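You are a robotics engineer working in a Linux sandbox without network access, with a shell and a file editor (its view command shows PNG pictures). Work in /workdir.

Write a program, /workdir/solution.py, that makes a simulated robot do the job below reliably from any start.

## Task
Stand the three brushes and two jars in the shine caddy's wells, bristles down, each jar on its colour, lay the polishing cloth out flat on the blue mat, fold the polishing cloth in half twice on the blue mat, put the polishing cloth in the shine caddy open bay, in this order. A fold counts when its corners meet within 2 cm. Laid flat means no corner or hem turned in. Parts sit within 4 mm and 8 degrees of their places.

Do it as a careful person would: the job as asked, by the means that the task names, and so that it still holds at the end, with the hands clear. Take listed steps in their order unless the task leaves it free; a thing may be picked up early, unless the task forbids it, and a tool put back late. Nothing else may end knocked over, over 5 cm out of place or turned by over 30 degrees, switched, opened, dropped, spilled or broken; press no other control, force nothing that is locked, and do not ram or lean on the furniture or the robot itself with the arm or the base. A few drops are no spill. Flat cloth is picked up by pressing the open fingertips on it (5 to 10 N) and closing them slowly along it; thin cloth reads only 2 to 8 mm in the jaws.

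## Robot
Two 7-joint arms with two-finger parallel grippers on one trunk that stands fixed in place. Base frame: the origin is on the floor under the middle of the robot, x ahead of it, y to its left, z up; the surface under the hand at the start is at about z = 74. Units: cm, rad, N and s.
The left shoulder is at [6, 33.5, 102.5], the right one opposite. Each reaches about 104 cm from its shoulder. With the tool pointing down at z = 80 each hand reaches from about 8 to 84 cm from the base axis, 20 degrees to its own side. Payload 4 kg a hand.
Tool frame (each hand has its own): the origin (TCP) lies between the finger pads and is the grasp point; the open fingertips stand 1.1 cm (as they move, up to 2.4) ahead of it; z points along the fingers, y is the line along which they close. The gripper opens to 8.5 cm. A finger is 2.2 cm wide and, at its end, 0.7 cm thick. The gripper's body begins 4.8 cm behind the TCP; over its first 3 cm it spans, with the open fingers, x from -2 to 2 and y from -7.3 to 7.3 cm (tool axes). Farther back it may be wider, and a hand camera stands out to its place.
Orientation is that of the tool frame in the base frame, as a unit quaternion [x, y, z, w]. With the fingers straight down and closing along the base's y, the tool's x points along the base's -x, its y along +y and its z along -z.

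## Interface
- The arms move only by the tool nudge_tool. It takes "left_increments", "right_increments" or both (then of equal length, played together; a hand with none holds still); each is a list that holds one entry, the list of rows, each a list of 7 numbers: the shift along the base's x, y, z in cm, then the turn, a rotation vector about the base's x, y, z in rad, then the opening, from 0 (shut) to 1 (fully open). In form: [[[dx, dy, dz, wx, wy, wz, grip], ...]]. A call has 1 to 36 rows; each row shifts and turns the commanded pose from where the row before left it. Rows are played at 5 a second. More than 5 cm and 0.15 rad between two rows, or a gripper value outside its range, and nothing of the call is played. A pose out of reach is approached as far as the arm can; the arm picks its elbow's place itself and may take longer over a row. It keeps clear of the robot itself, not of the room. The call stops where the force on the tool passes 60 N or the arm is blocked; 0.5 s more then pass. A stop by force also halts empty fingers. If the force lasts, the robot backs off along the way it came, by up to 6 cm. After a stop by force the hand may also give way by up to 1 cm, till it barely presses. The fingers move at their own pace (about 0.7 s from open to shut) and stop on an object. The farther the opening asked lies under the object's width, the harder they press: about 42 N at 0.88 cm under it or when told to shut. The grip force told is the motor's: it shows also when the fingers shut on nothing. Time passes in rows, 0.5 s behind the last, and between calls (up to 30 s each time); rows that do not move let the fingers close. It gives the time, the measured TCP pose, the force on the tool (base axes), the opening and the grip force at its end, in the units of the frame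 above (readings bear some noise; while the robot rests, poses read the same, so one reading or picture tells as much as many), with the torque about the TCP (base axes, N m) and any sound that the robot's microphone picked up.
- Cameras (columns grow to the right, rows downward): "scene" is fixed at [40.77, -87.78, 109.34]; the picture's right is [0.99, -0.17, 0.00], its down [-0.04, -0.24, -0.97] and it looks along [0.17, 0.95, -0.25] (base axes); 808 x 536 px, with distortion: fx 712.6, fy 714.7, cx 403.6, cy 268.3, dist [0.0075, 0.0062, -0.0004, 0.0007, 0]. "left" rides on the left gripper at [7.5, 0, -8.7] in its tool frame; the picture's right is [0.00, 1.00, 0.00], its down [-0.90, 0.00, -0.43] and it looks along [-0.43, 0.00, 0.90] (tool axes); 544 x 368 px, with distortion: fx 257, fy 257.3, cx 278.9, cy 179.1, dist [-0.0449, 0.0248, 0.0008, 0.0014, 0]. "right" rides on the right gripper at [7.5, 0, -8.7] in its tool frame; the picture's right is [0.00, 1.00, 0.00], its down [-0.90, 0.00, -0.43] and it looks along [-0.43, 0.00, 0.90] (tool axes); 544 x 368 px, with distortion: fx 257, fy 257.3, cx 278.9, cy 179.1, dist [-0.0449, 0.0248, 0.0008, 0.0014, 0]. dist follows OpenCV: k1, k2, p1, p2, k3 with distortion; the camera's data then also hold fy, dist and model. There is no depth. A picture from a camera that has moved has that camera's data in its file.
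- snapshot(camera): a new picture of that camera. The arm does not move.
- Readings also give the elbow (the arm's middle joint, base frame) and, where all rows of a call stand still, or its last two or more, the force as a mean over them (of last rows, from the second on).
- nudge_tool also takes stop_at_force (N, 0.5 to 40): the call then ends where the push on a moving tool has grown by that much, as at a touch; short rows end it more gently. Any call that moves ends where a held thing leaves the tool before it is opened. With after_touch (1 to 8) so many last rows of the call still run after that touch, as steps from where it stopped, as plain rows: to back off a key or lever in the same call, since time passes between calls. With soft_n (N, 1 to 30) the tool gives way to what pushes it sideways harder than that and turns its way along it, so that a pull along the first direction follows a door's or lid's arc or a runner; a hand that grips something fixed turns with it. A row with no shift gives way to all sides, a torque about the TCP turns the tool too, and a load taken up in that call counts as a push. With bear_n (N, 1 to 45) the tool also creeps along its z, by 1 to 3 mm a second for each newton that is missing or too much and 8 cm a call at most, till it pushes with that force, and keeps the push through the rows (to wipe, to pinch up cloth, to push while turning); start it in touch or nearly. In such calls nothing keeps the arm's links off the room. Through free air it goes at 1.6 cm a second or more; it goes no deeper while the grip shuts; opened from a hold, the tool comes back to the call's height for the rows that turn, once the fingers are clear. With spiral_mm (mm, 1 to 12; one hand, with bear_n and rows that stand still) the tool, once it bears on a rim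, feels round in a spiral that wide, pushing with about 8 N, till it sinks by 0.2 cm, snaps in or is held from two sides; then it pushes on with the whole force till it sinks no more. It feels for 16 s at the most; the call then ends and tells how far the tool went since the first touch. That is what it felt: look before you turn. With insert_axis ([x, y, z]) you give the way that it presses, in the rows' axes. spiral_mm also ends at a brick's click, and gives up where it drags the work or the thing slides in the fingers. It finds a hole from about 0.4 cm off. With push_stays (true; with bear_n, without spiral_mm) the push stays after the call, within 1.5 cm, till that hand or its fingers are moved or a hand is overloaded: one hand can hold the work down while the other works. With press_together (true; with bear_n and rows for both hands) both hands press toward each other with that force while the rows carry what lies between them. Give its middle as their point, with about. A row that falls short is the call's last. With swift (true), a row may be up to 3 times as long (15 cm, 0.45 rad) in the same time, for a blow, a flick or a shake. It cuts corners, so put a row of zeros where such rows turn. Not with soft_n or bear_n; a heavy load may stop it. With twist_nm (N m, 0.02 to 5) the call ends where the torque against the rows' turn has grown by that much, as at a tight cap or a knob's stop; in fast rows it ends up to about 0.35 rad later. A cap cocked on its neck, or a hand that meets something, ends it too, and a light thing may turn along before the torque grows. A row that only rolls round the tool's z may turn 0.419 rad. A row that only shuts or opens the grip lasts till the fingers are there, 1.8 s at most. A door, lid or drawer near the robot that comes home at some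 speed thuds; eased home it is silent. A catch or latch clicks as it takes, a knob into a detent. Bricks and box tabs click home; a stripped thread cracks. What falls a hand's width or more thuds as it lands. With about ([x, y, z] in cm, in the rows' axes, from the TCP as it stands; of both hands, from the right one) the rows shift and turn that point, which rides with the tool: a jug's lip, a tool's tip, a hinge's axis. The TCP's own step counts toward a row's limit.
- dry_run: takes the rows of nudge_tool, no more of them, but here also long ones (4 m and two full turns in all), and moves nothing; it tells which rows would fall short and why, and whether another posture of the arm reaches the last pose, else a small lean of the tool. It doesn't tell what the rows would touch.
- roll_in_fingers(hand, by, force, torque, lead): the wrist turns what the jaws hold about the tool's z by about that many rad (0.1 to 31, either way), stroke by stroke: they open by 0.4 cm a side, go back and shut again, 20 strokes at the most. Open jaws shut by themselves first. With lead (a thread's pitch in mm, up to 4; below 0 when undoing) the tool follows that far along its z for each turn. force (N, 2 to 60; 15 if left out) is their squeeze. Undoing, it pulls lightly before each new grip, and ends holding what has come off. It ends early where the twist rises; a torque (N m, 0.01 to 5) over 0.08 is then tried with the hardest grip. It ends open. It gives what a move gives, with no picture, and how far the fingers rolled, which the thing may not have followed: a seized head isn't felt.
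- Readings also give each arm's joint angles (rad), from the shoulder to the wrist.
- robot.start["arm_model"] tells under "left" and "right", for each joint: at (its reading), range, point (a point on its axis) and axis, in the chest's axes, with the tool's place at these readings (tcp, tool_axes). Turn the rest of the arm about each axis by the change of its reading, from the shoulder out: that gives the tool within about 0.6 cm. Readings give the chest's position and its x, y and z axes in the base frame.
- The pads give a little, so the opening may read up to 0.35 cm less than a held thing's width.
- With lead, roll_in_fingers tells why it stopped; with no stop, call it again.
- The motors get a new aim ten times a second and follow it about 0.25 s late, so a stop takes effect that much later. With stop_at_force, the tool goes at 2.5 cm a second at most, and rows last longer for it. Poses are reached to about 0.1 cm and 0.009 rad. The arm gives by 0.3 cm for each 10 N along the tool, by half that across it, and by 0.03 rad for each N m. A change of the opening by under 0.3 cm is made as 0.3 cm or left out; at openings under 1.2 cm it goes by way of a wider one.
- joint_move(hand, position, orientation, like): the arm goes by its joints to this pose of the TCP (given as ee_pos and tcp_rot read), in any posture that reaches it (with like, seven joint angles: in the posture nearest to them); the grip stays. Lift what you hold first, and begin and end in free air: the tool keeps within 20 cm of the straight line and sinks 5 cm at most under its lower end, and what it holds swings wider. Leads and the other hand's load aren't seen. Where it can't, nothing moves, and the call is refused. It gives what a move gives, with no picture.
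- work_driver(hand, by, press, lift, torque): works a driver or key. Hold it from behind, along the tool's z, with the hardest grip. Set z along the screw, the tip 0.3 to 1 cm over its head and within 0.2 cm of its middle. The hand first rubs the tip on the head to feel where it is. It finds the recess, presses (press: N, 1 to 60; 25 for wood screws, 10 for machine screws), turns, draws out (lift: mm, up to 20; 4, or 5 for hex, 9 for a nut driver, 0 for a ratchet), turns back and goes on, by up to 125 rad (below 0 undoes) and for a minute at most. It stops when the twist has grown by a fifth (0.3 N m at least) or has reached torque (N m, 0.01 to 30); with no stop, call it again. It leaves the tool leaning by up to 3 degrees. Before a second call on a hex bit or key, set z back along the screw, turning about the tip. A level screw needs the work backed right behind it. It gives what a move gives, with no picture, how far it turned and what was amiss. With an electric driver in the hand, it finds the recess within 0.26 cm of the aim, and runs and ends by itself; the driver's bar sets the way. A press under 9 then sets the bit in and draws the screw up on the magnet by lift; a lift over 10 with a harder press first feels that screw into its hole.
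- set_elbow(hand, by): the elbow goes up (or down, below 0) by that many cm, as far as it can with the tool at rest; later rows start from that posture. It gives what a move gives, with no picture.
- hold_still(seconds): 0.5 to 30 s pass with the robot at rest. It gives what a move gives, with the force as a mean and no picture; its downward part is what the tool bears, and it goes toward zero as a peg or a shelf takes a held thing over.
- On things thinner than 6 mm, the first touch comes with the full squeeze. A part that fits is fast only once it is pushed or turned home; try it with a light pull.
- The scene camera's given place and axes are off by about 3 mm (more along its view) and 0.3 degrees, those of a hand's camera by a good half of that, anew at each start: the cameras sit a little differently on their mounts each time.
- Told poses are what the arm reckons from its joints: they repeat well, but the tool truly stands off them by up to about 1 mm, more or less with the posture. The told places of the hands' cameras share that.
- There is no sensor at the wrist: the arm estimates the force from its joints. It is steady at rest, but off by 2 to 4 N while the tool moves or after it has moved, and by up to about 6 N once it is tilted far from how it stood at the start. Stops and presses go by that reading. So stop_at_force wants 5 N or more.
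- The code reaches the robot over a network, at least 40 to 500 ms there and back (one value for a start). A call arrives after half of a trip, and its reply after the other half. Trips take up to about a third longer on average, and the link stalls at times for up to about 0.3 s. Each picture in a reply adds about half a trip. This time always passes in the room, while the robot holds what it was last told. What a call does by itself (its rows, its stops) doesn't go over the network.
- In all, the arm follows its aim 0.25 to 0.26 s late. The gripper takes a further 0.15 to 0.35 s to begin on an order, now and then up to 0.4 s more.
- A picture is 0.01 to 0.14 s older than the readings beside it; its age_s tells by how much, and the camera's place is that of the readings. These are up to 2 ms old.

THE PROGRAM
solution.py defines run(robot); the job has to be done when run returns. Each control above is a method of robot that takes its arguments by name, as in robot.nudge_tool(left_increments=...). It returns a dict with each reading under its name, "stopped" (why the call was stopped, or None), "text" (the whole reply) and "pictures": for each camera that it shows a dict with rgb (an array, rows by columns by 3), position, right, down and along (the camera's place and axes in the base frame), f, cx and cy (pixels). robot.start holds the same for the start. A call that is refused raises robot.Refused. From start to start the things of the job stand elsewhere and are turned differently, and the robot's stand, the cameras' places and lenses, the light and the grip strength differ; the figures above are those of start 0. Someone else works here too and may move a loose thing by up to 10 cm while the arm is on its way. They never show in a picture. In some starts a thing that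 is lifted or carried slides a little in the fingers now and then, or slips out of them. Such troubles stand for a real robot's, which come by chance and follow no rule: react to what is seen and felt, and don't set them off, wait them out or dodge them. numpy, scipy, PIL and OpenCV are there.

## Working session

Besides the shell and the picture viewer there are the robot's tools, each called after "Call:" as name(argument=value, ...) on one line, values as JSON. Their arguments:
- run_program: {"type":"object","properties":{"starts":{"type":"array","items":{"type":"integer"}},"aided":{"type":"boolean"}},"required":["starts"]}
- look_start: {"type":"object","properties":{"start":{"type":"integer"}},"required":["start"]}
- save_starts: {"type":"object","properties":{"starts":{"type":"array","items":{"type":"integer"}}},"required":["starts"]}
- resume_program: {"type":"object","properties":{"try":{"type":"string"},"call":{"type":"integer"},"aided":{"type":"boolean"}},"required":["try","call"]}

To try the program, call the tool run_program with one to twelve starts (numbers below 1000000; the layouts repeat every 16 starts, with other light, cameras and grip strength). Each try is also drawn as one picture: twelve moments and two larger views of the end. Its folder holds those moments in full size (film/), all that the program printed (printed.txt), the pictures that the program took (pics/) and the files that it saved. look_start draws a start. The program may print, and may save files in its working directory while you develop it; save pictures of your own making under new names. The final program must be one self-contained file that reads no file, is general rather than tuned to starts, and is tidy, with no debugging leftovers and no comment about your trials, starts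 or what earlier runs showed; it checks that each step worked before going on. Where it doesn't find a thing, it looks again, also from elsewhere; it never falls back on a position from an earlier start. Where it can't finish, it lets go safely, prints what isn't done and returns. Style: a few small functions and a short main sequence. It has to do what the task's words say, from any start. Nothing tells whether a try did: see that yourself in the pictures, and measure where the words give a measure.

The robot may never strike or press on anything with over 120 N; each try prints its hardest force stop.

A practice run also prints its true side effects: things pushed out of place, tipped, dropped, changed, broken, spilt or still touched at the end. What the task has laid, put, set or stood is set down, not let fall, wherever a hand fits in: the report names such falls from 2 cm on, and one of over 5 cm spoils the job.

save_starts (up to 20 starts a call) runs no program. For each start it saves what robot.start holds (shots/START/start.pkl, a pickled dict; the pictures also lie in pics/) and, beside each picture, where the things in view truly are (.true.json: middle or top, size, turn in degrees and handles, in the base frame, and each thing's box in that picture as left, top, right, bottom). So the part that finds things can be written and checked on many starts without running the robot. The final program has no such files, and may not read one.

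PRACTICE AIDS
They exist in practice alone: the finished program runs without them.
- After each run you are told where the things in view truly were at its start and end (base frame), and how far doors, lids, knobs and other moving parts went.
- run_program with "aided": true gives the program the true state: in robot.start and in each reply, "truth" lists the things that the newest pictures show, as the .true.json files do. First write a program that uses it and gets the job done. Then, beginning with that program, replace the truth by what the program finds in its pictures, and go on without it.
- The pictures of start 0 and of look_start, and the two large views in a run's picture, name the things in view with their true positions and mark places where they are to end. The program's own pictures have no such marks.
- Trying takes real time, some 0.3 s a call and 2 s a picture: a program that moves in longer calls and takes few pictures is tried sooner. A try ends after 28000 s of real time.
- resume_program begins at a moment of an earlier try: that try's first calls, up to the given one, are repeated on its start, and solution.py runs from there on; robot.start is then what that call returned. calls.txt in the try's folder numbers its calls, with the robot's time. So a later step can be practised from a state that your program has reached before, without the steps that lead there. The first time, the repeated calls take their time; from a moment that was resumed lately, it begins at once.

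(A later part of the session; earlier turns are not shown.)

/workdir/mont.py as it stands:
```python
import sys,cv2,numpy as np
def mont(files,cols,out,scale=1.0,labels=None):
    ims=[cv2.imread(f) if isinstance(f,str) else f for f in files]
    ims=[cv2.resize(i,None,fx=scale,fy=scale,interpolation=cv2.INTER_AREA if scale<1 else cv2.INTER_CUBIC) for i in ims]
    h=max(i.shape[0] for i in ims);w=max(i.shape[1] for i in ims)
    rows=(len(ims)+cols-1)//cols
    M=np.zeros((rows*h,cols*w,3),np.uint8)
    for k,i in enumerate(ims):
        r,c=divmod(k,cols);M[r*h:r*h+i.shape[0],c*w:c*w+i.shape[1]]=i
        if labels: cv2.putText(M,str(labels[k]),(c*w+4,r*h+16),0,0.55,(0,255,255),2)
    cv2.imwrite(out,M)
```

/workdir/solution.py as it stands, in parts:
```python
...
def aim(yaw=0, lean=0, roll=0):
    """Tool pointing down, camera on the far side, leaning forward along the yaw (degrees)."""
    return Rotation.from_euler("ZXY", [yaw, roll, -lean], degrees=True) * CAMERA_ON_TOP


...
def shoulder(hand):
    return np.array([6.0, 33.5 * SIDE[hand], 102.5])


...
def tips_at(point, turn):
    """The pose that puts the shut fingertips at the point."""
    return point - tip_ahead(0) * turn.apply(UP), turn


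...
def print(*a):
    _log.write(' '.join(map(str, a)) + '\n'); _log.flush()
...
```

```bash
cd /workdir && cat src/motion.py; cat dev/e42.py; cat dev/dbg.py
```

```text
from collections import namedtuple

import cv2
import numpy as np
from scipy.optimize import least_squares
from scipy.spatial.transform import Rotation

HANDS = ("left", "right")
OTHER = {"left": "right", "right": "left"}
SIDE = {"left": 1, "right": -1}
TABLE = 74.0
MAT = TABLE + 0.1
OPEN = 8.5
WRIST_TO_TCP = 30.95
WRIST_REACH = 71.5
CAMERA_ON_TOP = Rotation.from_quat([1, 0, 0, 0])
UP = np.array([0.0, 0.0, 1.0])
CAMERA = np.array([7.5, 0.0, -8.7])


class Failed(Exception):
    """A step did not work out."""


# ---------------------------------------------------------------- geometry

def unit(v):
    return np.asarray(v, float) / (np.linalg.norm(v) + 1e-9)


def heading(degrees):
    return np.array([np.cos(np.radians(degrees)), np.sin(np.radians(degrees))])


def bearing(v):
    return np.degrees(np.arctan2(v[1], v[0]))


def wrap(degrees, period=360):
    return (degrees + period / 2) % period - period / 2


def at(xy, z):
    return np.array([xy[0], xy[1], z], float)


def aim(yaw=0, lean=0, roll=0):
    """Tool pointing down, camera on the far side, leaning forward along the yaw (degrees)."""
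    return Rotation.from_euler("ZXY", [yaw, roll, -lean], degrees=True) * CAMERA_ON_TOP


def angles(turn):
    yaw, roll, pitch = (turn * CAMERA_ON_TOP.inv()).as_euler("ZXY", degrees=True)
    return np.array([yaw, -pitch, roll])


def shoulder(hand):
    return np.array([6.0, 33.5 * SIDE[hand], 102.5])


def reaches(hand, point, turn):
    wrist = point - WRIST_TO_TCP * turn.apply(UP)
    return np.linalg.norm(wrist - shoulder(hand)) < WRIST_REACH


def least_lean(hand, points, yaw, least=0):
    """The smallest lean with which the hand reaches all the points, or None."""
    for lean in range(least, 56):
        if all(reaches(hand, p, aim(yaw, lean)) for p in points):
            return lean
    return None


def tip_ahead(gap):
    """How far the fingertips stand ahead of the TCP at this opening."""
    return 2.4 - 1.3 * (gap / OPEN) ** 2


# ---------------------------------------------------------------- arms

class Arms:
    """Moves both hands along straight legs and keeps track of their commanded poses."""

    def __init__(self, robot):
        self.robot = robot
        self.reading = robot.start
        self.place, self.turn, self.gap = {}, {}, {}
        self.camera_shift = {hand: np.zeros(2) for hand in HANDS}
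        for hand in HANDS:
            self.sync(hand)
            self.gap[hand] = OPEN

    def sync(self, hand):
        self.place[hand] = self.tcp(hand)
        self.turn[hand] = Rotation.from_quat(self.reading[hand + "_tcp_rot"])

    def tcp(self, hand):
        return np.array(self.reading[hand + "_ee_pos"], float)

    def width(self, hand):
        return self.reading[hand + "_finger_gap"]

    def force(self, hand):
        return np.array(self.reading[hand + "_ft_force"], float)

    def look(self, camera):
        picture = dict(self.robot.snapshot(camera=camera)["pictures"][camera])
        picture["position"] = picture["position"] + self.camera_shift.get(camera, np.zeros(2)) @ [picture["right"], picture["down"]]
        return picture

    def play(self, rows, **options):
        """Plays rows for one or both hands; True if all of them were played in full."""
        for first in range(0, len(next(iter(rows.values()))), 36):
            part = {hand: np.array(own[first:first + 36], float) for hand, own in rows.items()}
            self.reading = self.robot.nudge_tool(
                **{hand + "_increments": [own.tolist()] for hand, own in part.items()}, **options)
            cut = bool(self.reading["stopped"]) or "out of reach" in self.reading["text"]
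            for hand, own in part.items():
                self.place[hand] = self.place[hand] + own[:, :3].sum(0)
                for row in own:
                    self.turn[hand] = Rotation.from_rotvec(row[3:6]) * self.turn[hand]
                self.gap[hand] = own[-1, 6] * OPEN
                if cut or np.linalg.norm(self.place[hand] - self.tcp(hand)) > 0.8:
                    self.sync(hand)
            if cut:
                return False
        return True

    def move(self, *legs, step=4.0, ease=False, rest=0, **options):
        """Each leg maps hands to (place, turn, gap), where None or a missing item means no change."""
        hands = [hand for hand in HANDS if any(hand in leg for leg in legs)]
        now = {hand: (self.place[hand], self.turn[hand], self.gap[hand]) for hand in hands}
        rows = {hand: [] for hand in hands}
        for leg in legs:
            goal = {hand: [old if new is None else new for old, new in
                           zip(now[hand], [*leg.get(hand, ()), None, None, None])] for hand in hands}
            changes = {hand: self.change(now[hand], goal[hand]) for hand in hands}
            count = max(max(1, np.linalg.norm(c[:3]) / step, np.linalg.norm(c[3:]) / 0.143) for c in changes.values())
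            share = np.linspace(0, 1, int(np.ceil(count * (1.6 if ease else 1))) + 1)
            if ease:
                share = (1 - np.cos(np.pi * share)) / 2
            for hand in hands:
                rows[hand] += [[*part * changes[hand], goal[hand][2] / OPEN] for part in np.diff(share)]
            now = goal
        for hand in hands:
            rows[hand] += [[0] * 6 + [now[hand][2] / OPEN]] * rest
        return self.play(rows, **options)

    @staticmethod
    def change(start, goal):
        """The shift and the turn that lead from one pose to another."""
        return np.r_[np.subtract(goal[0], start[0]), (goal[1] * start[1].inv()).as_rotvec()]

    def raise_elbows(self, hands=HANDS):
        for hand in hands:
            self.reading = self.robot.set_elbow(hand=hand, by=30)

    def fell_short(self):
        return not self.reading["stopped"] or "blocked" in self.reading["text"]

    def twisted(self, hand):
        joints = self.reading[hand + "_joint angles"]
        return abs(joints[4]) > 1.6 or abs(joints[6]) > 2.4

    def untwist(self, hand, place, turn):
        """Brings an arm whose wrist has flipped over back to its usual posture, at a pose in free air."""
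        print("## untwist", hand, self.reading[hand + "_joint angles"])
        try:
            self.reading = self.robot.joint_move(hand=hand, position=list(place), orientation=turn.as_quat().tolist(),
                                                 like=[0, 0.5, 0, 1.7, 0, 0.6, 0])
        except self.robot.Refused:
            print("## refused")
        self.sync(hand)

    def turn_cameras_up(self):
        """Half a turn of each wrist, the way its joint allows, so that leaning lifts the camera."""
        self.play({hand: [[0, 0, 0, 0, 0, np.sign(self.reading[hand + "_joint angles"][6]) * SIDE[hand] * np.pi / 8, 1]] * 8
                   for hand in HANDS})

def run(robot):
    arms = resume(robot)
    mat = Mat([70.7, 3.2], 20.8, 52.8, 48.78)
    arms.camera_shift = {'left': np.array([0.08, 0.32]), 'right': np.array([0.02, 0])}
    cloth = look_from_edge(arms, mat, 7.5)
    meet(arms, 'f1'); show_box(cloth, 'f1')
    cloth = fold_sideways(arms, mat, cloth)
    meet(arms, 'f2'); show_box(cloth, 'f2')

# ---- debugging
import time, pickle
_log = open('log.txt', 'w')
def print(*a):
    _log.write(' '.join(map(str, a)) + '\n'); _log.flush()
np.set_printoptions(precision=2, suppress=True, legacy='1.25')
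class Spy:
    def __init__(s, robot):
        s.r = robot; s.n = 0; s.Refused = robot.Refused; s.start = robot.start; s.truth = robot.start.get('truth', []); s.t0 = time.time()
        if 'left_ee_pos' not in s.start: s.start = robot.hold_still(seconds=0.5)
    def __getattr__(s, name):
        def call(**kw):
            L = getattr(s.r, name)(**kw); s.n += 1
            s.truth = L.get('truth', [])
            if name == 'snapshot':
                print(f"[{s.n}] snap {kw['camera']}")
            elif 'time_s' in L:
                hs = [h for h in ('left', 'right') if h + '_increments' in kw]
                print(f"[{s.n}] t={L['time_s']}/{time.time()-s.t0:.0f}{' STOP' if L['stopped'] else ''}", *[f"{h[0]} p={L[h+'_ee_pos']} a={angles(Rotation.from_quat(L[h+'_tcp_rot'])).round().astype(int).tolist()} f={L[h+'_ft_force']} gap={L[h+'_finger_gap']} e={np.round(L[h+'_elbow']).astype(int).tolist()} q={np.round(L[h+'_joint angles'],1).tolist()}" for h in hs])
                extra = [l[:120] for l in L['text'].split('\n') if not l.startswith(('time_s', 'left_', 'right_', 'chest', 'left joints', 'right joints')) and 'as much as was asked' not in l and 'stops so far' not in l]
                if extra: print('   !!', extra)
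            return L
        return call
def truth(arms, name):
    return [t for t in arms.robot.truth if t['name'] == name]
def mark(arms, text, snap=True):
    if snap and 'truth' in arms.robot.r.start: arms.look('scene')
    t = truth(arms, 'polishing cloth')
    if not t: return print('##', text)
    c = np.array(t[0]['own_corners'])
    tips = {h: arms.tcp(h) + 1.6 * arms.turn[h].apply(UP) for h in HANDS if arms.gap[h] == 0}
    near = {h[0]: (int(np.argmin(np.linalg.norm(c - p, axis=1))), round(float(np.min(np.linalg.norm(c - p, axis=1))), 1)) for h, p in tips.items()}
    print('##', text, near, c.tolist(), 'open', t[0]['lies_open'], 'top', t[0]['top_z'], 'edges', np.linalg.norm(c - np.roll(c, -1, 0), axis=1).round(1))
def resume(robot):
    arms = Arms(Spy(robot))
    for h in HANDS: arms.gap[h] = 0 if arms.width(h) < 1 else min(OPEN, arms.width(h))
    return arms
def meet(arms, text, snap=True):
    if 'truth' not in arms.robot.r.start: return
    if snap: arms.look('scene')
    t = truth(arms, 'polishing cloth')
    if not t: return print('## meet', text, 'unseen')
    c = np.array(t[0]['own_corners'])
    print('## meet', text, *[f'{i}{j}={np.linalg.norm(c[i] - c[j]):.1f}' for i in range(4) for j in range(i) if np.linalg.norm(c[i] - c[j]) < 8], c.tolist(), 'open', t[0]['lies_open'])
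def true_pose(arms, pose, caddy=0):
    names = ('shine caddy',) if caddy else ('black cream jar', 'brown cream jar', 'dauber brush', 'shine brush')
    ts = [t for t in arms.robot.truth if t['name'] in names]
    if not ts: return ''
    t = min(ts, key=lambda t: np.linalg.norm(pose[:2] - t['centre'][:2]))
    return f"err {pose[:3] - [*t['centre'][:2], t['foot_top_z'][0]]} yaw {wrap(pose[3] - t['yaw'], 90):.1f} tilt {t['tilt']}"
def see(arms, mat, name):
    cloth = look_at_cloth(arms, mat); mark(arms, 'look'); print('## STEP', name); meet(arms, name, False); show_box(cloth, name)
    return cloth
```

```bash
cd /workdir && cat runs/086*/log.txt | cut -c1-420; cat dev/pm.py; cat mk.sh; sed -n '/^def put_away/,$p' dev/fold_v7.py
```

```text
[1] t=253.7/1 r p=[50.07, -26.84, 101.99] a=[30, 30, 0] f=[0.0, -0.4, -0.8] gap=8.52 e=[10, -28, 144] q=[1.1, 0.1, 1.3, 2.0, -0.7, 0.8, 1.1]
[2] t=254.4/1 l p=[46.65, 11.89, 110.02] a=[-20, 30, 0] f=[1.2, -0.4, 0.7] gap=8.52 e=[4, 28, 144] q=[-1.3, -0.1, -1.7, 1.8, -0.1, 0.8, 0.0]
[3] snap left
[4] snap scene
## meet f1 10=0.5 32=0.7 [[46.9, -4.5, 71.9], [46.8, -4.7, 72.3], [46.3, 20.6, 73.7], [46.9, 20.7, 74.0]] open 0.49
## box f1 [54.6  8. ] [16.4 25.6 14.9 26.3] [0.5 0.5 0.5 0.2] [16.3 26.7] 405 [[62.9, 20.8], [46.5, 21.1], [47.0, -4.6], [61.9, -5.4]]
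[5] t=257.1/6 l p=[50.07, 33.14, 101.91] a=[-30, 30, 0] f=[1.0, 0.5, 0.8] gap=8.52 e=[14, 25, 143] q=[-2.4, -0.3, -1.9, 2.0, -0.9, 1.0, 1.5]
[6] t=258.0/6
   !! ['right hand out of reach, approached as far as the arm can: row 1']
[7] t=263.1/11 r p=[44.17, 18.58, 78.88] a=[90, 20, -66] f=[0.7, -0.9, -1.9] gap=5.6 e=[3, 6, 119] q=[1.7, 1.2, 0.5, 1.9, -1.0, -0.7, 1.2]
[8] t=265.3/12 r p=[47.23, 18.66, 74.32] a=[90, 20, -76] f=[-0.4, -2.0, -1.3] gap=5.6 e=[3, 8, 108] q=[1.7, 1.4, 0.6, 1.8, -1.1, -0.8, 1.2]
[9] t=267.8/18 r p=[46.68, 18.61, 76.81] a=[90, 20, -76] f=[0.6, -0.3, -1.5] gap=2.64 e=[2, 8, 111] q=[1.7, 1.4, 0.6, 1.8, -1.1, -0.8, 1.2]
[10] snap right
[11] t=269.1/23 r p=[46.67, 18.61, 76.54] a=[90, 20, -76] f=[1.8, -0.7, -0.8] gap=0.24 e=[2, 8, 111] q=[1.7, 1.4, 0.6, 1.8, -1.1, -0.8, 1.2]
## w 8.52 0.24 juts [2.48 1.98] sides [21.1 -4.8]
## tips [48.86 19.43 75.99]
[12] snap scene
## meet gripped 10=0.5 32=0.9 [[46.5, -4.4, 72.2], [46.5, -4.7, 72.6], [46.7, 20.3, 76.5], [47.5, 20.7, 76.2]] open 0.5
[13] t=271.2/31 l p=[61.35, 19.86, 84.41] a=[0, 10, 0] f=[1.8, 0.5, -1.0] gap=3.2 e=[29, 7, 126] q=[-2.3, -1.0, -2.0, 1.5, -1.0, 1.1, 0.5]
[14] t=272.9/35 l p=[61.34, 19.74, 79.96] a=[0, 10, 0] f=[1.0, 0.1, -1.4] gap=3.2 e=[31, 6, 124] q=[-2.4, -1.0, -2.1, 1.6, -1.1, 1.0, 0.6]
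[15] t=276.2/46 STOP l p=[61.41, 19.7, 76.74] a=[0, 10, 0] f=[2.9, -0.5, 1.3] gap=3.2 e=[32, 6, 122] q=[-2.4, -1.1, -2.1, 1.6, -1.1, 0.9, 0.6]
   touch 0.27
[16] t=278.1/53 l p=[61.39, 18.39, 76.82] a=[0, 10, 0] f=[0.8, 1.7, 4.2] gap=0.32 e=[31, 5, 122] q=[-2.4, -1.1, -2.1, 1.6, -1.1, 1.0, 0.6]
## w l 0.32
[17] t=279.6/59 l p=[61.32, 18.26, 78.01] a=[0, 10, 0] f=[0.7, 0.2, -1.1] gap=0.32 e=[31, 5, 122] q=[-2.3, -1.1, -2.1, 1.6, -1.1, 1.0, 0.5]
[18] snap scene
## meet pinched 10=0.6 32=0.9 [[46.8, -4.1, 72.2], [46.8, -4.4, 72.7], [46.7, 20.3, 76.5], [47.5, 20.7, 76.2]] open 0.48
[19] t=283.2/78 l p=[61.17, 7.6, 84.91] a=[0, 10, 0] f=[-1.4, 0.0, -2.2] gap=0.32 e=[26, 2, 123] q=[-2.2, -1.0, -2.0, 1.3, -1.0, 1.2, 0.2] r p=[46.71, 8.47, 83.2] a=[3, 76, 0] f=[3.6, -1.1, -1.4] gap=0.24 e=[8, 5, 121] q=[1.5, 1.1, 0.3, 1.9, -1.4, -1.0, 0.1]
[20] snap scene
## meet top 10=0.6 32=1.0 [[46.8, -4.2, 72.2], [46.8, -4.5, 72.7], [47.6, 8.5, 84.2], [48.6, 8.7, 84.4]] open 0.29
[21] snap left
[22] snap right
## lower -4.499999999999993 -5.399999999999999 0.0 2.2799999999999967
[23] t=287.2/99 l p=[59.67, -4.51, 78.19] a=[-1, 9, 35] f=[1.7, 1.1, 0.4] gap=0.32 e=[31, 0, 104] q=[-2.3, -1.5, -2.1, 0.2, -0.5, 1.8, -0.6] r p=[48.89, -2.28, 76.92] a=[-49, 54, 66] f=[2.0, 0.1, -0.4] gap=0.24 e=[13, 7, 115] q=[1.4, 1.3, 0.3, 1.9, -1.6, -1.1, -1.2]
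[24] snap scene
## meet down2 10=0.6 20=5.4 21=5.0 30=5.8 31=5.4 32=1.3 [[46.7, -4.2, 72.4], [46.7, -4.5, 72.9], [49.2, -3.5, 77.1], [50.1, -4.4, 77.1]] open 0.23
[25] t=288.8/107 l p=[59.67, -4.51, 78.19] a=[-1, 9, 35] f=[1.8, 1.0, 0.3] gap=2.64 e=[31, 0, 105] q=[-2.3, -1.5, -2.1, 0.2, -0.5, 1.8, -0.6] r p=[48.89, -2.28, 76.92] a=[-49, 54, 66] f=[2.0, 0.3, -0.2] gap=1.44 e=[13, 7, 115] q=[1.4, 1.3, 0.3, 1.9, -1.6, -1.1, -1.2]
[26] t=290.4/112 l p=[59.32, -5.38, 79.62] a=[0, 10, 35] f=[1.9, -0.1, -1.1] gap=2.64 e=[32, 0, 104] q=[-2.3, -1.5, -2.1, 0.1, -0.5, 1.9, -0.6] r p=[46.51, -1.63, 77.53] a=[-49, 54, 66] f=[3.1, -3.2, -2.4] gap=1.44 e=[11, 7, 116] q=[1.5, 1.2, 0.2, 1.9, -1.7, -1.1, -1.2]
   !! ['left hand out of reach, approached as far as the arm can: row 3 (row 3: joint 4 at its end (1 is at the shoulder); short']
[27] t=292.8/119
   !! ['left hand out of reach, approached as far as the arm can: row 1']
[28] t=293.9/123
   !! ['right hand out of reach, approached as far as the arm can: row 1']
[29] t=294.7/126 l p=[59.18, -5.6, 79.96] a=[0, 10, 35] f=[2.0, 0.5, -0.5] gap=2.64 e=[33, 0, 104] q=[-2.3, -1.5, -2.1, 0.0, -0.5, 1.9, -0.7] r p=[45.93, -1.53, 77.63] a=[-49, 54, 66] f=[0.9, -2.7, -1.8] gap=1.44 e=[15, 6, 116] q=[1.4, 1.2, 0.1, 1.9, -1.6, -1.3, -1.2]
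   !! ['left hand out of reach, approached as far as the arm can: row 1 (row 1: joint 4 at its end (1 is at the shoulder); short']
"""python3 dev/pm.py RUNDIR first count cols [x0 y0 w]: montage of a run's pictures; scene pictures cropped."""
import sys,glob,cv2,os
sys.path[:0]=['.','dev']
from mont import *
R=glob.glob('runs/'+sys.argv[1]+'*')[0]
fs=sorted([f for f in glob.glob(R+'/pics/*.png') if '000_' not in f],key=lambda x:int(os.path.basename(x).split('_')[0]))
a,n,cols=map(int,sys.argv[2:5]); x0,y0,w=map(int,sys.argv[5:8]) if len(sys.argv)>5 else (330,230,300)
fs=fs[a:][:n]
ims=[]
for f in fs:
    im=cv2.imread(f)
    if 'scene' in f: im=im[y0:y0+w*368//544,x0:x0+w]
    ims.append(cv2.resize(im,(480,325),interpolation=cv2.INTER_CUBIC))
mont(ims,cols,'v/a.png',1.0,[os.path.basename(f) for f in fs])
#!/bin/bash
cd /workdir; cat src/motion.py src/vision.py src/shapes.py src/parts.py src/cloth.py $(ls src/fold.py 2>/dev/null) dev/dbg.py "$@" > solution.py; python3 -c "import solution" ; rm -f log.txt; date
def put_away(arms, mat, cloth, caddy):
    """Lets the folded cloth hang by its corners and lays it into the bay, drawing it towards the robot."""
    width, y = take_end(arms, mat, cloth, 0.3)
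    floor, end = caddy[2] + CADDY_FLOOR - MAT, BAY_MIDDLE - CLOTH_LONG / 4 + 1.6

    def pose(ahead, height, tilt):
        return holding_end(width, spot_on(caddy, end + ahead, 0), floor + height, tilt, caddy[3])

    reach(arms, holding_end(width, np.array([mat.edge + 8, y]), 15, 25), holding_end(width, np.array([mat.edge + 13, y]), 21, 15), step=2)
    reach(arms, pose(14, 20, 15), ease=True, step=3, rest=3)
    meet(arms, "hang3")
    reach(arms, pose(14, 14, 15), pose(11, 12, 20), pose(4.5, 5.8, 26), pose(0, 2.2, 28), step=1.2, rest=1)
    meet(arms, "down3")
    leave_end(arms, width, spot_on(caddy, end, 0), floor + 2.2, 28, caddy[3])
```

```bash
cd /workdir && cat src/parts.py src/shapes.py src/vision.py
```

```text
# ---------------------------------------------------------------- standing the parts in the caddy

Part = namedtuple("Part", "name shape tipped height discs radius width grip sure")
JAR_PART = Part("jar", JAR, TIPPED_JARS, 4.2, [0], 2.4, 4.8, 4.6, 0.7)
BRUSH_PART = Part("shine brush", BRUSH, [], 4.0, [-3.4, 0, 3.4], 2.0, 3.6, 4.6, 0.55)
DAUBER_PART = Part("dauber brush", DAUBER, TIPPED_DAUBERS, 7.8, [0], 1.5, 1.75, 7.2, 0.58)
GRIP_LEAN = 35
HOVER = TABLE + 12.5


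def look_down(arms, spot, z, yaw=0, lean=25, gap=OPEN):
    """A picture by the right hand from straight above the spot."""
    turn = aim(yaw, lean)
    arms.move({"right": (at(arms.place["right"], max(arms.place["right"][2], HOVER)),)},
              {"right": (at(spot[:2] - turn.apply(CAMERA)[:2], z), turn, gap)}, rest=1)
    return arms.look("right")


def view_caddy(arms, near=None):
    """The caddy's pose and a picture from above it."""
    for spot in [near] * (near is not None) + list(np.array([(69.0, -22), (66, -36), (66, -6)])):
        picture = look_down(arms, spot, TABLE + 24)
        caddy, agreement = CADDY.find(picture, [TABLE], spot, half=(30, 30))[0]
        if np.linalg.norm(caddy[:2] - spot[:2]) > 4 and agreement > 0.3:
            picture = look_down(arms, caddy, TABLE + 24)
            caddy, agreement = CADDY.fit(picture, caddy, 0.8)
        print("## caddy", caddy, round(agreement, 2))
        if agreement > 0.35:
            return caddy, picture
    raise Failed("the caddy was not found")


def views_around(arms, caddy, picture):
    """The picture in hand, then pictures from other places around the caddy."""
    yield picture
    for shift in ((6, 10), (6, -10), (-12, 8), (-12, -8)):
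        yield look_down(arms, caddy[:2] + shift, TABLE + 24)


def redness(picture, spot, z):
    colours = sample(picture, [[at(spot[:2] + 1.3 * heading(a), z) for a in range(0, 360, 10)]])[0] + 4.0
    return np.percentile(colours[:, 0] / colours[:, 2], 70)


def place_of(caddy, well):
    """The pose of a part that stands in the well."""
    return np.array([*spot_on(caddy, *well), caddy[2] + CADDY_FLOOR, caddy[3]])


def apart(pose, others, distance):
    return all(np.linalg.norm(pose[:2] - other[:2]) > distance for other in others)


def upright_parts(picture, caddy, part, seated):
    """Poses of the parts of one kind that stand upright outside the wells given as seated."""
    found = part.shape.find(picture, caddy[2] + np.array([0.5, CADDY_HEIGHT]), caddy, 4)
    print("##  ", part.name, [(pose.round(1).tolist(), round(agreement, 2)) for pose, agreement in found[:3]])
    return [pose for pose, agreement in found
            if agreement > part.sure and apart(pose, [place_of(caddy, well) for well in seated], 2.0)]


def is_seated(picture, caddy, part, well):
    pose, agreement = part.shape.fit(picture, place_of(caddy, well), 0.3, level=True)
    print("## seated?", part.name, pose - place_of(caddy, well), round(agreement, 2))
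    return agreement > 0.75 * part.sure and np.linalg.norm(pose[:2] - spot_on(caddy, *well)) < 0.35


def grip_part(arms, part, place, turn, gap):
    """Comes down on the place with open fingers and shuts them."""
    arms.move({"right": (at(place, max(HOVER, place[2] + 3)), turn, gap)})
    if not arms.move({"right": (place,)}, step=0.6, stop_at_force=6) and arms.tcp("right")[2] > place[2] + 0.8:
        raise Failed(f"the fingers met something on their way to the {part.name}")
    arms.move({"right": (None, None, 0)}, rest=1)
    print("## width", arms.width("right"))
    if arms.width("right") < part.width - 0.7:
        raise Failed(f"the {part.name} was missed")


def take_part(arms, part, pose, yaw):
    """Looks at an upright part from close by and grips it."""
    gap = part.width + 1.8
    pose, agreement = part.shape.fit(look_down(arms, pose, HOVER, yaw, GRIP_LEAN, gap + 1), pose, 0.8)
    print("## close", pose, round(agreement, 2), true_pose(arms, pose))
    if agreement < 0.7 * part.sure:
        raise Failed(f"the {part.name} has been moved")
    grip_part(arms, part, pose[:3] + part.grip * UP, aim(pose[3] if part is BRUSH_PART else yaw, GRIP_LEAN), gap)


def bring(arms, part, *legs, **options):
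    """A move after which the right hand must still hold the part."""
    arms.move(*({"right": leg} for leg in legs), **options)
    if arms.width("right") < 0.3 * part.width or "left the tool" in arms.reading["text"]:
        raise Failed(f"the {part.name} slipped out of the fingers")


def carry_level(part, pose, caddy, well, others):
    """The lowest level for the part's foot at which it clears the caddy and the other parts on its way."""
    corner = spot_on(caddy, 1, well[1])
    way = np.vstack([np.linspace(pose[:2], corner, 20), np.linspace(corner, spot_on(caddy, *well), 10)])
    way = np.vstack([way + u * heading(caddy[3]) for u in part.discs])
    tops = [place[2] + other.height + 0.8 for other, place in others for u in other.discs
            if np.linalg.norm(way - spot_on(place, u, 0), axis=1).min() < part.radius + other.radius + 0.7]
    return max([caddy[2] + CADDY_HEIGHT + 1.4, pose[2] + 1.5] + tops)


def sight_well(arms, part, caddy, well, z):
    """Holds the part short of its well; the poses of the caddy and of the part as one picture shows them."""
    for _ in range(3):
        bring(arms, part, (at(spot_on(caddy, 1, well[1]), z), aim(caddy[3], GRIP_LEAN)), ease=True, rest=1, step=3)
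        picture = arms.look("right")
        seen, agreement = CADDY.fit(picture, caddy, 0.6)
        if agreement > 0.3:
            break
        caddy = CADDY.find(picture, [TABLE], caddy, half=(30, 30))[0][0]
    else:
        raise Failed("the wells are not in sight")
    held, part_seen = np.array([*arms.tcp("right") - part.grip * UP, caddy[3]]), 0
    if part is not DAUBER_PART:
        held, part_seen = part.shape.fit(picture, held, 0.6)
    print("## held", held, round(part_seen, 2), true_pose(arms, held), "caddy", round(agreement, 2), true_pose(arms, seen, 1))
    return seen, held


def seat_part(arms, part, caddy, well, level):
    """Carries the held part over its well, lines it up by sight and lowers it in; True if it went in."""
    z = level + part.grip
    bring(arms, part, (at(arms.place["right"], z),), ease=True, step=1.5)
    caddy, held = sight_well(arms, part, caddy, well, z)
    goal = place_of(caddy, well)[:3] + arms.place["right"] - held[:3]
    turn = aim(angles(arms.turn["right"])[0] + (caddy[3] - held[3]) * (part is BRUSH_PART), GRIP_LEAN)
    bring(arms, part, (at(goal, z), turn), (goal + 3.2 * UP,), ease=True, step=3)
    bring(arms, part, (goal - 0.5 * UP,), step=0.25, stop_at_force=6)
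    print("## lowered", arms.tcp("right") - goal, arms.force("right"))
    if arms.tcp("right")[2] > goal[2] + 1.3:
        bring(arms, part, (), rest=1, bear_n=8, spiral_mm=4, insert_axis=[0, 0, -1])
        print("## spiral", arms.tcp("right") - goal, arms.force("right"))
    return arms.tcp("right")[2] < goal[2] + 1.3


def set_in_bay(arms, part, caddy, others, turn):
    """Lowers the held part on to the freest spot of the bay."""
    def room(spot):
        return min([9] + [np.linalg.norm(spot_on(caddy, *spot) - spot_on(pose, u, 0)) for other, pose in others for u in other.discs])
    spot = spot_on(caddy, *max([(u, v) for u in (-10.5, -7, -3.5) for v in (0, -3.5, 3.5)], key=room))
    bring(arms, part, (at(arms.place["right"], HOVER + 1),), (at(spot, HOVER + 1), turn), ease=True, step=3)
    bring(arms, part, (at(spot, caddy[2] + CADDY_FLOOR + 0.5),), step=0.4, stop_at_force=5)


def release_part(arms):
    if arms.gap["right"] == 0:
        arms.move({"right": (None, None, min(arms.width("right") + 1.3, OPEN))}, rest=1)
    arms.move({"right": (at(arms.place["right"], max(arms.place["right"][2], HOVER)),)}, step=2)


def find_tipped(picture, caddy, part, middle, half, taken):
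    """(agreement, pose, tilt, height of the middle) of what looks most like a part that has tipped over."""
    wells = [place_of(caddy, well) for well in JAR_WELLS]
    return max([(0, None, 0, 0)] + [(agreement, pose, tilt, height) for shape, tilt, height in part.tipped
                for pose, agreement in shape.find(picture, [caddy[2] + CADDY_FLOOR], middle, 4, half)
                if apart(pose, taken, 3) and apart(pose, wells, 1.5)], key=lambda found: found[0])


def stand_up(arms, part, caddy, pose, others):
    """Grips a tipped part across its axis, turns it upright as far as the arm allows and sets it in the bay."""
    agreement, pose, tilt, height = find_tipped(look_down(arms, pose, HOVER + 3), caddy, part, pose, (9, 9), [p for _, p in others])
    print("## tipped", agreement, pose, tilt, height, truth(arms, part.name))
    if agreement < 0.5:
        raise Failed(f"the {part.name} is not to be made out")
    yaw = wrap(pose[3], 180)
    by = min(tilt, 98) * (1 if abs(wrap(pose[3])) <= 90 or part is JAR_PART and tilt >= 90 else -1)
    lean = np.clip(20 - by / 2, -22, 60)
    place = at(pose, max(pose[2] + height, caddy[2] + CADDY_FLOOR + 2.3))
    if not reaches("right", at(place, HOVER), aim(yaw, lean)):
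        lean, by = GRIP_LEAN, 0
    grip_part(arms, part, place, aim(yaw, lean), part.width + 2.2)
    set_in_bay(arms, part, caddy, others, aim(0, lean + by))


def next_step(arms, caddy, picture, jobs, seated):
    """Seats the first part that stands ready, else stands one up that has tipped over."""
    todo = [(part, well) for part, well in jobs if well not in seated]
    for picture in views_around(arms, caddy, picture):
        loose = [(part, pose) for part in {part.name: part for part, _ in todo}.values()
                 for pose in upright_parts(picture, caddy, part, seated)]
        others = loose + [(part, place_of(caddy, well)) for part, well in jobs if well in seated]
        for part, well in todo:
            poses = [pose for kind, pose in loose if kind is part and (part is not JAR_PART or
                     (redness(picture, pose, pose[2] + part.height) > 1.3) == (well == jobs[-2][1]))]
            if poses:
                pose = min(poses, key=lambda pose: pose[1])
                others = [other for other in others if other[1] is not pose]
                level = max(carry_level(part, pose, caddy, well, others), (caddy[2] + 7) * (len(loose) < len(todo)))
                take_part(arms, part, pose, caddy[3])
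                if seat_part(arms, part, caddy, well, level):
                    return seated.append(well)
                return set_in_bay(arms, part, caddy, others, arms.turn["right"])
        for part, _ in todo:
            agreement, pose = find_tipped(picture, caddy, part, caddy, (27, 20), [pose for _, pose in others])[:2]
            if agreement > 0.55:
                return stand_up(arms, part, caddy, pose, others)
    raise Failed(f"the {todo[0][0].name} was not found")


def stand_parts(arms):
    """Stands the brushes and jars in their wells, in an order that leaves room for the fingers."""
    caddy, _ = view_caddy(arms)
    caddy, picture = view_caddy(arms, caddy)
    black, brown = sorted(JAR_WELLS, key=lambda well: redness(picture, place_of(caddy, well), caddy[2] + CADDY_FLOOR))
    jobs = [(DAUBER_PART, DAUBER_WELLS[0]), (BRUSH_PART, BRUSH_SLOT), (DAUBER_PART, DAUBER_WELLS[1]),
            (JAR_PART, brown), (JAR_PART, black)]
    seated = []
    for _ in range(20):
        try:
            next_step(arms, caddy, picture, jobs, seated)
        except Failed as trouble:
            print("## trouble", trouble)
        release_part(arms)
        if len(seated) == len(jobs):
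            picture = look_down(arms, spot_on(caddy, 9, 0), TABLE + 20)
            caddy = CADDY.fit(picture, caddy, 0.6)[0]
            seated = [well for part, well in jobs if is_seated(picture, caddy, part, well)]
            if len(seated) == len(jobs):
                return caddy
        caddy, picture = view_caddy(arms, caddy)
    raise Failed("not all parts stand in their wells")


# ---------------------------------------------------------------- finding rigid things by their edges
# A pose is (x, y, z of the foot, yaw). An edge point is (u, v, normal u, normal v, lowest and highest height);
# its normal points to the side where the thing's tint is weaker.

def circle(u, v, radius, low, high, sign=1):
    return [[*([u, v] + radius * heading(a)), *(sign * heading(a)), low, high] for a in range(0, 360, 12)]


def oblong(u, v, long, wide, low, high, sign=1):
    across, along = (np.linspace(0.6 - size / 2, size / 2 - 0.6, 6 + int(1.5 * size)) for size in (wide, long))
    return ([[u + s * long / 2, v + t, s * sign, 0, low, high] for s in (1, -1) for t in across]
            + [[u + t, v + s * wide / 2, 0, s * sign, low, high] for s in (1, -1) for t in along])


def leaning(profile, tilt):
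    """Edges, seen from above, of a round thing given as (height, radius) that leans along u; and its middle's height."""
    heights = np.linspace(profile[0][0], profile[-1][0], 60)
    rings = [[[*(np.interp(h, *np.transpose(profile)) * heading(a)), h - heights.mean()] for a in range(0, 360, 6)] for h in heights]
    points = Rotation.from_euler("y", tilt, degrees=True).apply(np.vstack(rings))
    middle, cells = -points[:, 2].min(), np.round(points[:, :2] / 0.05).astype(np.int32) + 120
    mask = np.zeros((240, 240), np.uint8)
    for ring in cells.reshape(60, -1, 2):
        cv2.fillConvexPoly(mask, ring, 1)
    mask = cv2.morphologyEx(mask, cv2.MORPH_CLOSE, disc(3))
    rim = (cv2.findContours(mask, cv2.RETR_EXTERNAL, cv2.CHAIN_APPROX_NONE)[0][0][:, 0] - 120) * 0.05
    edges = []
    for spot, step in zip(rim[::6], (np.roll(rim, -4, 0) - np.roll(rim, 4, 0))[::6]):
        away = np.linalg.norm(points[:, :2] - spot, axis=1)
        near = points[away < away.min() + 0.04, 2] + middle
        edges.append([*spot, *unit([-step[1], step[0]]), near.min(), near.max()])
    return edges, middle


def axes_of(pose):
    return np.array([heading(pose[3]), heading(pose[3] + 90)])


def spot_on(pose, u, v):
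    return pose[:2] + np.array([u, v]) @ axes_of(pose)


class Shape:
    """The edges of a thing, and the mix of colour channels in which they show."""

    def __init__(self, tint, edges, contrast, cell, yaws=(0,)):
        self.tint, self.edges = np.array(tint, np.float32), np.array(edges)
        self.contrast, self.cell, self.yaws = contrast, cell, yaws

    def shade(self, rgb):
        return np.log(rgb.astype(np.float32) + 12) @ self.tint

    def slopes(self, plan):
        """How the tint falls off across a map, with weak edges damped and strong ones levelled."""
        down, across = np.gradient(-cv2.GaussianBlur(self.shade(plan.rgb), (0, 0), 1.0))
        return np.array([across, down]) / (np.hypot(across, down) + self.contrast / 6)

    def search(self, picture, foot, low, high, count=1):
        """The likeliest poses of the thing, standing on the level foot between the corners low and high."""
        heights = np.round(self.edges[:, 4:].sum(1) / self.cell / 10) * self.cell * 5
        plans = {height: Plan(picture, foot + height, low, high, self.cell) for height in set(heights)}
        slopes = {height: self.slopes(plan) for height, plan in plans.items()}
        half = int(np.linalg.norm(self.edges[:, :2], axis=1).max() / self.cell) + 1
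        scores = []
        for yaw in self.yaws:
            scores.append(0)
            for height, slope in slopes.items():
                edges, axes = self.edges[heights == height], axes_of([0, 0, 0, yaw])
                column, row = np.round(edges[:, :2] @ axes / self.cell).astype(int).T + half
                for layer, weights in zip(slope, (edges[:, 2:4] @ axes).T):
                    kernel = np.zeros((2 * half + 1, 2 * half + 1), np.float32)
                    np.add.at(kernel, (row, column), weights)
                    scores[-1] += cv2.filter2D(layer, -1, kernel, borderType=cv2.BORDER_CONSTANT)
        best, turn, xy = np.max(scores, 0), np.argmax(scores, 0), plans[heights[0]].xy
        poses = []
        for _ in range(count):
            cell = np.unravel_index(np.argmax(best), best.shape)
            poses.append(np.array([*xy[cell], foot, self.yaws[turn[cell]]]))
            best[np.linalg.norm(xy - xy[cell], axis=2) < 2] = -np.inf
        return poses

    def fit(self, picture, pose, reach=0.5, level=False):
        """The pose that best explains the edges near a guess, and the share of the edge points that agree."""
        pose = np.array(pose, float)
        for span in (reach, 0.6 * reach, 0.2, 0.15, 0.15):
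            arm, normal = self.edges[:, :2] @ axes_of(pose), self.edges[:, 2:4] @ axes_of(pose)
            outward = np.sum((pose[:2] + arm - picture["position"][:2]) * normal, axis=1)
            z = pose[2] + np.where(outward < 0, self.edges[:, 4], self.edges[:, 5])
            steps = np.arange(-span - 0.1, span + 0.101, 0.02)
            xy = (pose[:2] + arm)[:, None] + steps[:, None] * normal[:, None]
            shade = cv2.GaussianBlur(self.shade(sample(picture, np.dstack([xy, 0 * xy[..., 0] + z[:, None]]))), (9, 1), 2)
            drop = shade[:, :-10] - shade[:, 10:]
            offset, weight = steps[5 + np.argmax(drop, 1)], np.clip(drop.max(1) / self.contrast, 0, 1)
            rates = np.column_stack([normal, outward / (picture["position"][2] - z) * (not level), np.radians(
                arm[:, 0] * normal[:, 1] - arm[:, 1] * normal[:, 0]) * (len(self.yaws) > 1)])
            change = least_squares(lambda d: np.r_[weight * (rates @ d - offset), 0.1 * d], np.zeros(4),
                                   loss="cauchy", f_scale=span / 4).x
            pose += change
        return pose, np.mean((weight > 0.5) & (np.abs(rates @ change - offset) < 0.09))

    def find(self, picture, feet, middle, count=1, half=(27, 20)):
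        """Fitted poses with their agreement, the best first and no two at one place."""
        low, high = np.subtract(middle[:2], half), np.add(middle[:2], half)
        fits = [self.fit(picture, pose, 3 * self.cell) for foot in feet for pose in self.search(picture, foot, low, high, count)]
        found = []
        for pose, agreement in sorted(fits, key=lambda fit: -fit[1]):
            if all(np.linalg.norm(pose[:2] - other[:2]) > 2.5 for other, _ in found):
                found.append((pose, agreement))
        return found


JAR_WELLS, DAUBER_WELLS, BRUSH_SLOT = [(7.4, 5.6), (14.6, 5.6)], [(14.6, -0.2), (7.4, -0.2)], (11.0, -6.0)
BAY_MIDDLE, BAY_LONG, BAY_WIDE = -6.65, 21.3, 16.8
CADDY_HEIGHT, CADDY_FLOOR = 2.8, 0.8

CADDY = Shape([1, 0, -0.6], oblong(0, 0, 36, 18.2, 2.8, 2.8) + oblong(*BRUSH_SLOT, 10.2, 3.8, 2.8, 2.8, -1)
              + sum((circle(*well, 2.5, 2.8, 2.8, -1) for well in JAR_WELLS), [])
              + sum((circle(*well, 1.6, 2.8, 2.8, -1) for well in DAUBER_WELLS), []), 0.1, 0.3, range(-90, 91, 2))
JAR = Shape([0, 1, 0], circle(0, 0, 1.93, 4.2, 4.2) + circle(0, 0, 1.68, 4.2, 4.2, -1), 0.08, 0.08)
DAUBER = Shape([0, 1, 0], circle(0, 0, 1.5, 1.5, 2.6) + circle(0, 0, 0.87, 7.0, 7.0), 0.1, 0.1)
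BRUSH = Shape([1, -2, 1], oblong(0, 0, 10, 3.6, 2.2, 3.5), 0.15, 0.2, range(-90, 90, 4))


def tipped_shapes(tint, profile, tilts, contrast):
    """(shape, tilt, height of the middle) of a round thing at each of the tilts."""
    outlines = [leaning(profile, tilt) for tilt in tilts]
    return [(Shape(tint, edges, contrast, 0.2, range(-180, 180, 12) if tilt % 180 else (0,)), tilt, middle)
            for tilt, (edges, middle) in zip(tilts, outlines)]


TIPPED_JARS = tipped_shapes([0, 0, -1], [(0, 2.4), (4.2, 2.4)], (40, 90, 180), 0.3)
TIPPED_DAUBERS = tipped_shapes([0, 1, 0], [(1.45, 1.5), (2.7, 1.5), (3.3, 0.75), (6.4, 0.78), (7.1, 0.87), (7.6, 0.7), (7.8, 0.3)],
                               (25, 50, 75, 98), 0.1)

# ---------------------------------------------------------------- pictures

def project(picture, points):
    """Pixel coordinates of points given in the base frame."""
    ray = np.asarray(points, float) - picture["position"]
    depth = np.maximum(ray @ picture["along"], 1e-3)
    x = np.clip(ray @ picture["right"] / depth, -2, 2)
    y = np.clip(ray @ picture["down"] / depth, -2, 2)
    k1, k2, p1, p2, k3 = picture["dist"]
    r2 = x * x + y * y
    gain = 1 + r2 * (k1 + r2 * (k2 + r2 * k3))
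    u = x * gain + 2 * p1 * x * y + p2 * (r2 + 2 * x * x)
    v = y * gain + 2 * p2 * x * y + p1 * (r2 + 2 * y * y)
    return np.stack([picture["f"] * u + picture["cx"], picture["fy"] * v + picture["cy"]], -1)


def rays(picture, pixels):
    """Unit directions in the base frame of the lines of sight through the pixels."""
    lens = np.array([[picture["f"], 0, picture["cx"]], [0, picture["fy"], picture["cy"]], [0, 0, 1]])
    flat = cv2.undistortPoints(np.asarray(pixels, float).reshape(-1, 1, 2), lens, np.asarray(picture["dist"], float))
    sight = flat[:, 0] @ np.array([picture["right"], picture["down"]]) + picture["along"]
    return sight / np.linalg.norm(sight, axis=1, keepdims=True)


def sample(picture, points):
    """Colours that the picture shows at a 2-D array of points; black outside it."""
    pixels = project(picture, points).astype(np.float32)
    return cv2.remap(picture["rgb"], pixels[..., 0], pixels[..., 1], cv2.INTER_LINEAR)


class Plan:
    """A picture redrawn as a map of the level plane at height z."""

    def __init__(self, picture, z, low, high, cell=0.1):
        self.low, self.cell = np.array(low, float), cell
        x, y = np.meshgrid(np.arange(low[0], high[0], cell), np.arange(low[1], high[1], cell))
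        self.xy = np.dstack([x, y])
        self.rgb = sample(picture, np.dstack([x, y, np.full_like(x, z)]))

    def lookup(self, layer, spots):
        """The values of a layer of this map at spots given in cm."""
        cells = np.clip(np.round((spots - self.low) / self.cell).astype(int), 0, np.array(layer.shape[1::-1]) - 1)
        return layer[cells[..., 1], cells[..., 0]]

    def outlines(self, mask, least_area):
        """Outlines of the mask's patches in cm, the largest first."""
        mask = cv2.morphologyEx(mask.astype(np.uint8), cv2.MORPH_OPEN, np.ones((3, 3), np.uint8))
        found = cv2.findContours(mask, cv2.RETR_EXTERNAL, cv2.CHAIN_APPROX_NONE)[0]
        found = [c[:, 0] * self.cell + self.low for c in found]
        return sorted((c for c in found if area(c) > least_area), key=area, reverse=True)


def area(outline):
    return cv2.contourArea(outline.astype(np.float32))


def disc(radius):
    return cv2.getStructuringElement(cv2.MORPH_ELLIPSE, (2 * radius + 1, 2 * radius + 1))


def channels(rgb):
    return cv2.split(cv2.GaussianBlur(rgb, (0, 0), 1.0).astype(np.float32) + 4)


def green(rgb):
    r, g, b = channels(rgb)
    return (g > 1.17 * r) & (g > 1.04 * b) & (g > 25)


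def blue(rgb):
    r, g, b = channels(rgb)
    return (b > 1.45 * r) & (b > 1.2 * g) & (b > 40)
```

```bash
cd /workdir && grep -E '^##' runs/082*/log.txt | cut -c1-250 | head -30; cat > /tmp/t.py <<'E'
import sys; sys.path.insert(0,'.')
import solution as s, numpy as np
for lean in (10,20,25,30):
  for roll in (0,15,25,35):
    for yaw in (0,-15):
      t=s.aim(yaw,lean,roll); p=s.tips_at(np.array([61,-4.5,76.3]),t)[0]
      w=p-30.95*t.apply(s.UP)
      print(lean,roll,yaw,w.round(1),np.linalg.norm(w-s.shoulder('left')).round(1))
E
python3 /tmp/t.py; cat log.txt; rm -f log.txt
```

```text
## look {} [[85.8, -8.5, 74.5], [53.5, -9.7, 74.2], [53.5, 15.9, 74.2], [85.8, 16.1, 74.2]] open 0.98 top 74.9 edges [32.3 25.6 32.3 24.6]
## STEP flat
## meet flat [[85.8, -8.5, 74.5], [53.5, -9.7, 74.2], [53.5, 15.9, 74.2], [85.8, 16.1, 74.2]] open 0.98
## box flat [69.4  3.6] [32.7 24.9 31.7 24.8] [0.8 0.1 0.3 0.1] [25.4 33.3] 799 [[86.1, 16.4], [53.5, 15.6], [53.2, -9.3], [84.9, -8.4]]
## overhang [-4.72 -4.72] [-4.69 -4.46]
## meet slid [[80.5, -7.7, 74.5], [47.9, -10.0, 73.7], [47.1, 15.7, 73.4], [79.2, 17.0, 74.2]] open 0.98
## overhang [1.78 0.88] [2.02 0.97]
## meet slid [[79.4, -8.0, 74.5], [47.0, -9.1, 73.2], [47.0, 16.4, 72.8], [78.8, 16.8, 74.2]] open 0.97
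## overhang [1.88 1.78] [2.03 1.61]
## w 0.2 0.16 juts [1.88 1.78]
## tips [48.64 13.88 77.03]
## tips [49.5  -7.4  76.86]
## meet gripped [[79.4, -8.0, 74.5], [47.8, -8.8, 77.3], [47.6, 15.6, 77.3], [78.8, 16.8, 74.2]] open 0.96
## meet combed [[47.3, -5.2, 74.6], [75.7, -4.9, 82.8], [75.8, 19.5, 83.0], [47.7, 19.6, 75.2]] open 0.9
## juts [1.55 0.75] sides -4.999999999999993 20.200000000000003
## meet half 10=4.2 32=3.6 [[47.3, -5.2, 74.5], [48.7, -4.9, 78.5], [48.6, 19.5, 78.7], [47.7, 19.6, 75.2]] open 0.51
## meet combed [[46.8, -4.5, 72.1], [74.5, -4.9, 82.7], [75.3, 19.4, 82.9], [46.9, 20.4, 74.8]] open 0.89
## juts [2.4  2.45] sides -4.299999999999997 21.000000000000007
## meet half 10=6.9 32=4.5 [[46.8, -4.5, 72.0], [48.8, -4.9, 78.6], [48.7, 19.5, 78.7], [46.9, 20.5, 74.7]] open 0.51
## meet down 10=4.5 32=2.1 [[46.8, -4.5, 72.0], [46.3, -3.9, 76.4], [46.3, 20.5, 76.5], [46.8, 20.5, 74.5]] open 0.49
## meet f1 10=0.5 32=0.7 [[46.9, -4.5, 71.9], [46.8, -4.7, 72.3], [46.3, 20.6, 73.7], [46.9, 20.7, 74.0]] open 0.49
## box f1 [54.6  8. ] [16.4 25.7 14.8 26.2] [0.4 0.5 0.4 0.2] [16.3 26.7] 405 [[62.9, 20.8], [46.4, 21.1], [47.1, -4.6], [61.9, -5.4]]
## w 0.0 8.52 juts [2.48 1.98]
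## tips [48.48 19.17 77.34]
## meet gripped 10=0.5 32=0.6 [[47.0, -4.5, 71.9], [46.8, -4.7, 72.3], [46.2, 20.6, 73.9], [46.7, 20.8, 74.1]] open 0.49
10 0 0 [ 55.2  -4.5 109.1] 62.5
10 0 -15 [ 55.4  -3.  109.1] 61.8
10 15 0 [ 55.2 -13.  108. ] 67.9
10 15 -15 [ 53.2 -11.2 108. ] 65.3
10 25 0 [ 55.2 -18.4 106.1] 71.6
10 25 -15 [ 51.8 -16.4 106.1] 67.8
10 35 0 [ 55.2 -23.3 103.2] 75.2
10 35 -15 [ 50.5 -21.2 103.2] 70.5
20 0 0 [ 49.6  -4.5 107.6] 58.1
20 0 -15 [ 50.   -1.5 107.6] 56.5
20 15 0 [ 49.6 -12.6 106.6] 63.6
20 15 -15 [ 47.9  -9.4 106.6] 60.1
20 25 0 [ 49.6 -17.7 104.7] 67.3
20 25 -15 [ 46.6 -14.3 104.7] 62.8
20 35 0 [ 49.6 -22.5 102. ] 71.0
20 35 -15 [ 45.3 -18.9 102. ] 65.5
25 0 0 [ 46.9  -4.5 106.5] 56.0
25 0 -15 [ 47.4  -0.9 106.5] 53.9
25 15 0 [ 46.9 -12.3 105.5] 61.5
25 15 -15 [ 45.4  -8.4 105.5] 57.6
25 25 0 [ 46.9 -17.3 103.7] 65.2
25 25 -15 [ 44.1 -13.2 103.7] 60.3
25 35 0 [ 46.9 -21.8 101.1] 68.8
25 35 -15 [ 42.9 -17.6 101.1] 63.0
30 0 0 [ 44.3  -4.5 105.2] 54.0
30 0 -15 [ 44.9  -0.2 105.2] 51.5
30 15 0 [ 44.3 -12.  104.2] 59.5
30 15 -15 [ 43.   -7.4 104.2] 55.2
30 25 0 [ 44.3 -16.7 102.5] 63.2
30 25 -15 [ 41.7 -12.  102.5] 57.8
30 35 0 [ 44.3 -21.1 100. ] 66.7
30 35 -15 [ 40.6 -16.2 100. ] 60.6
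```

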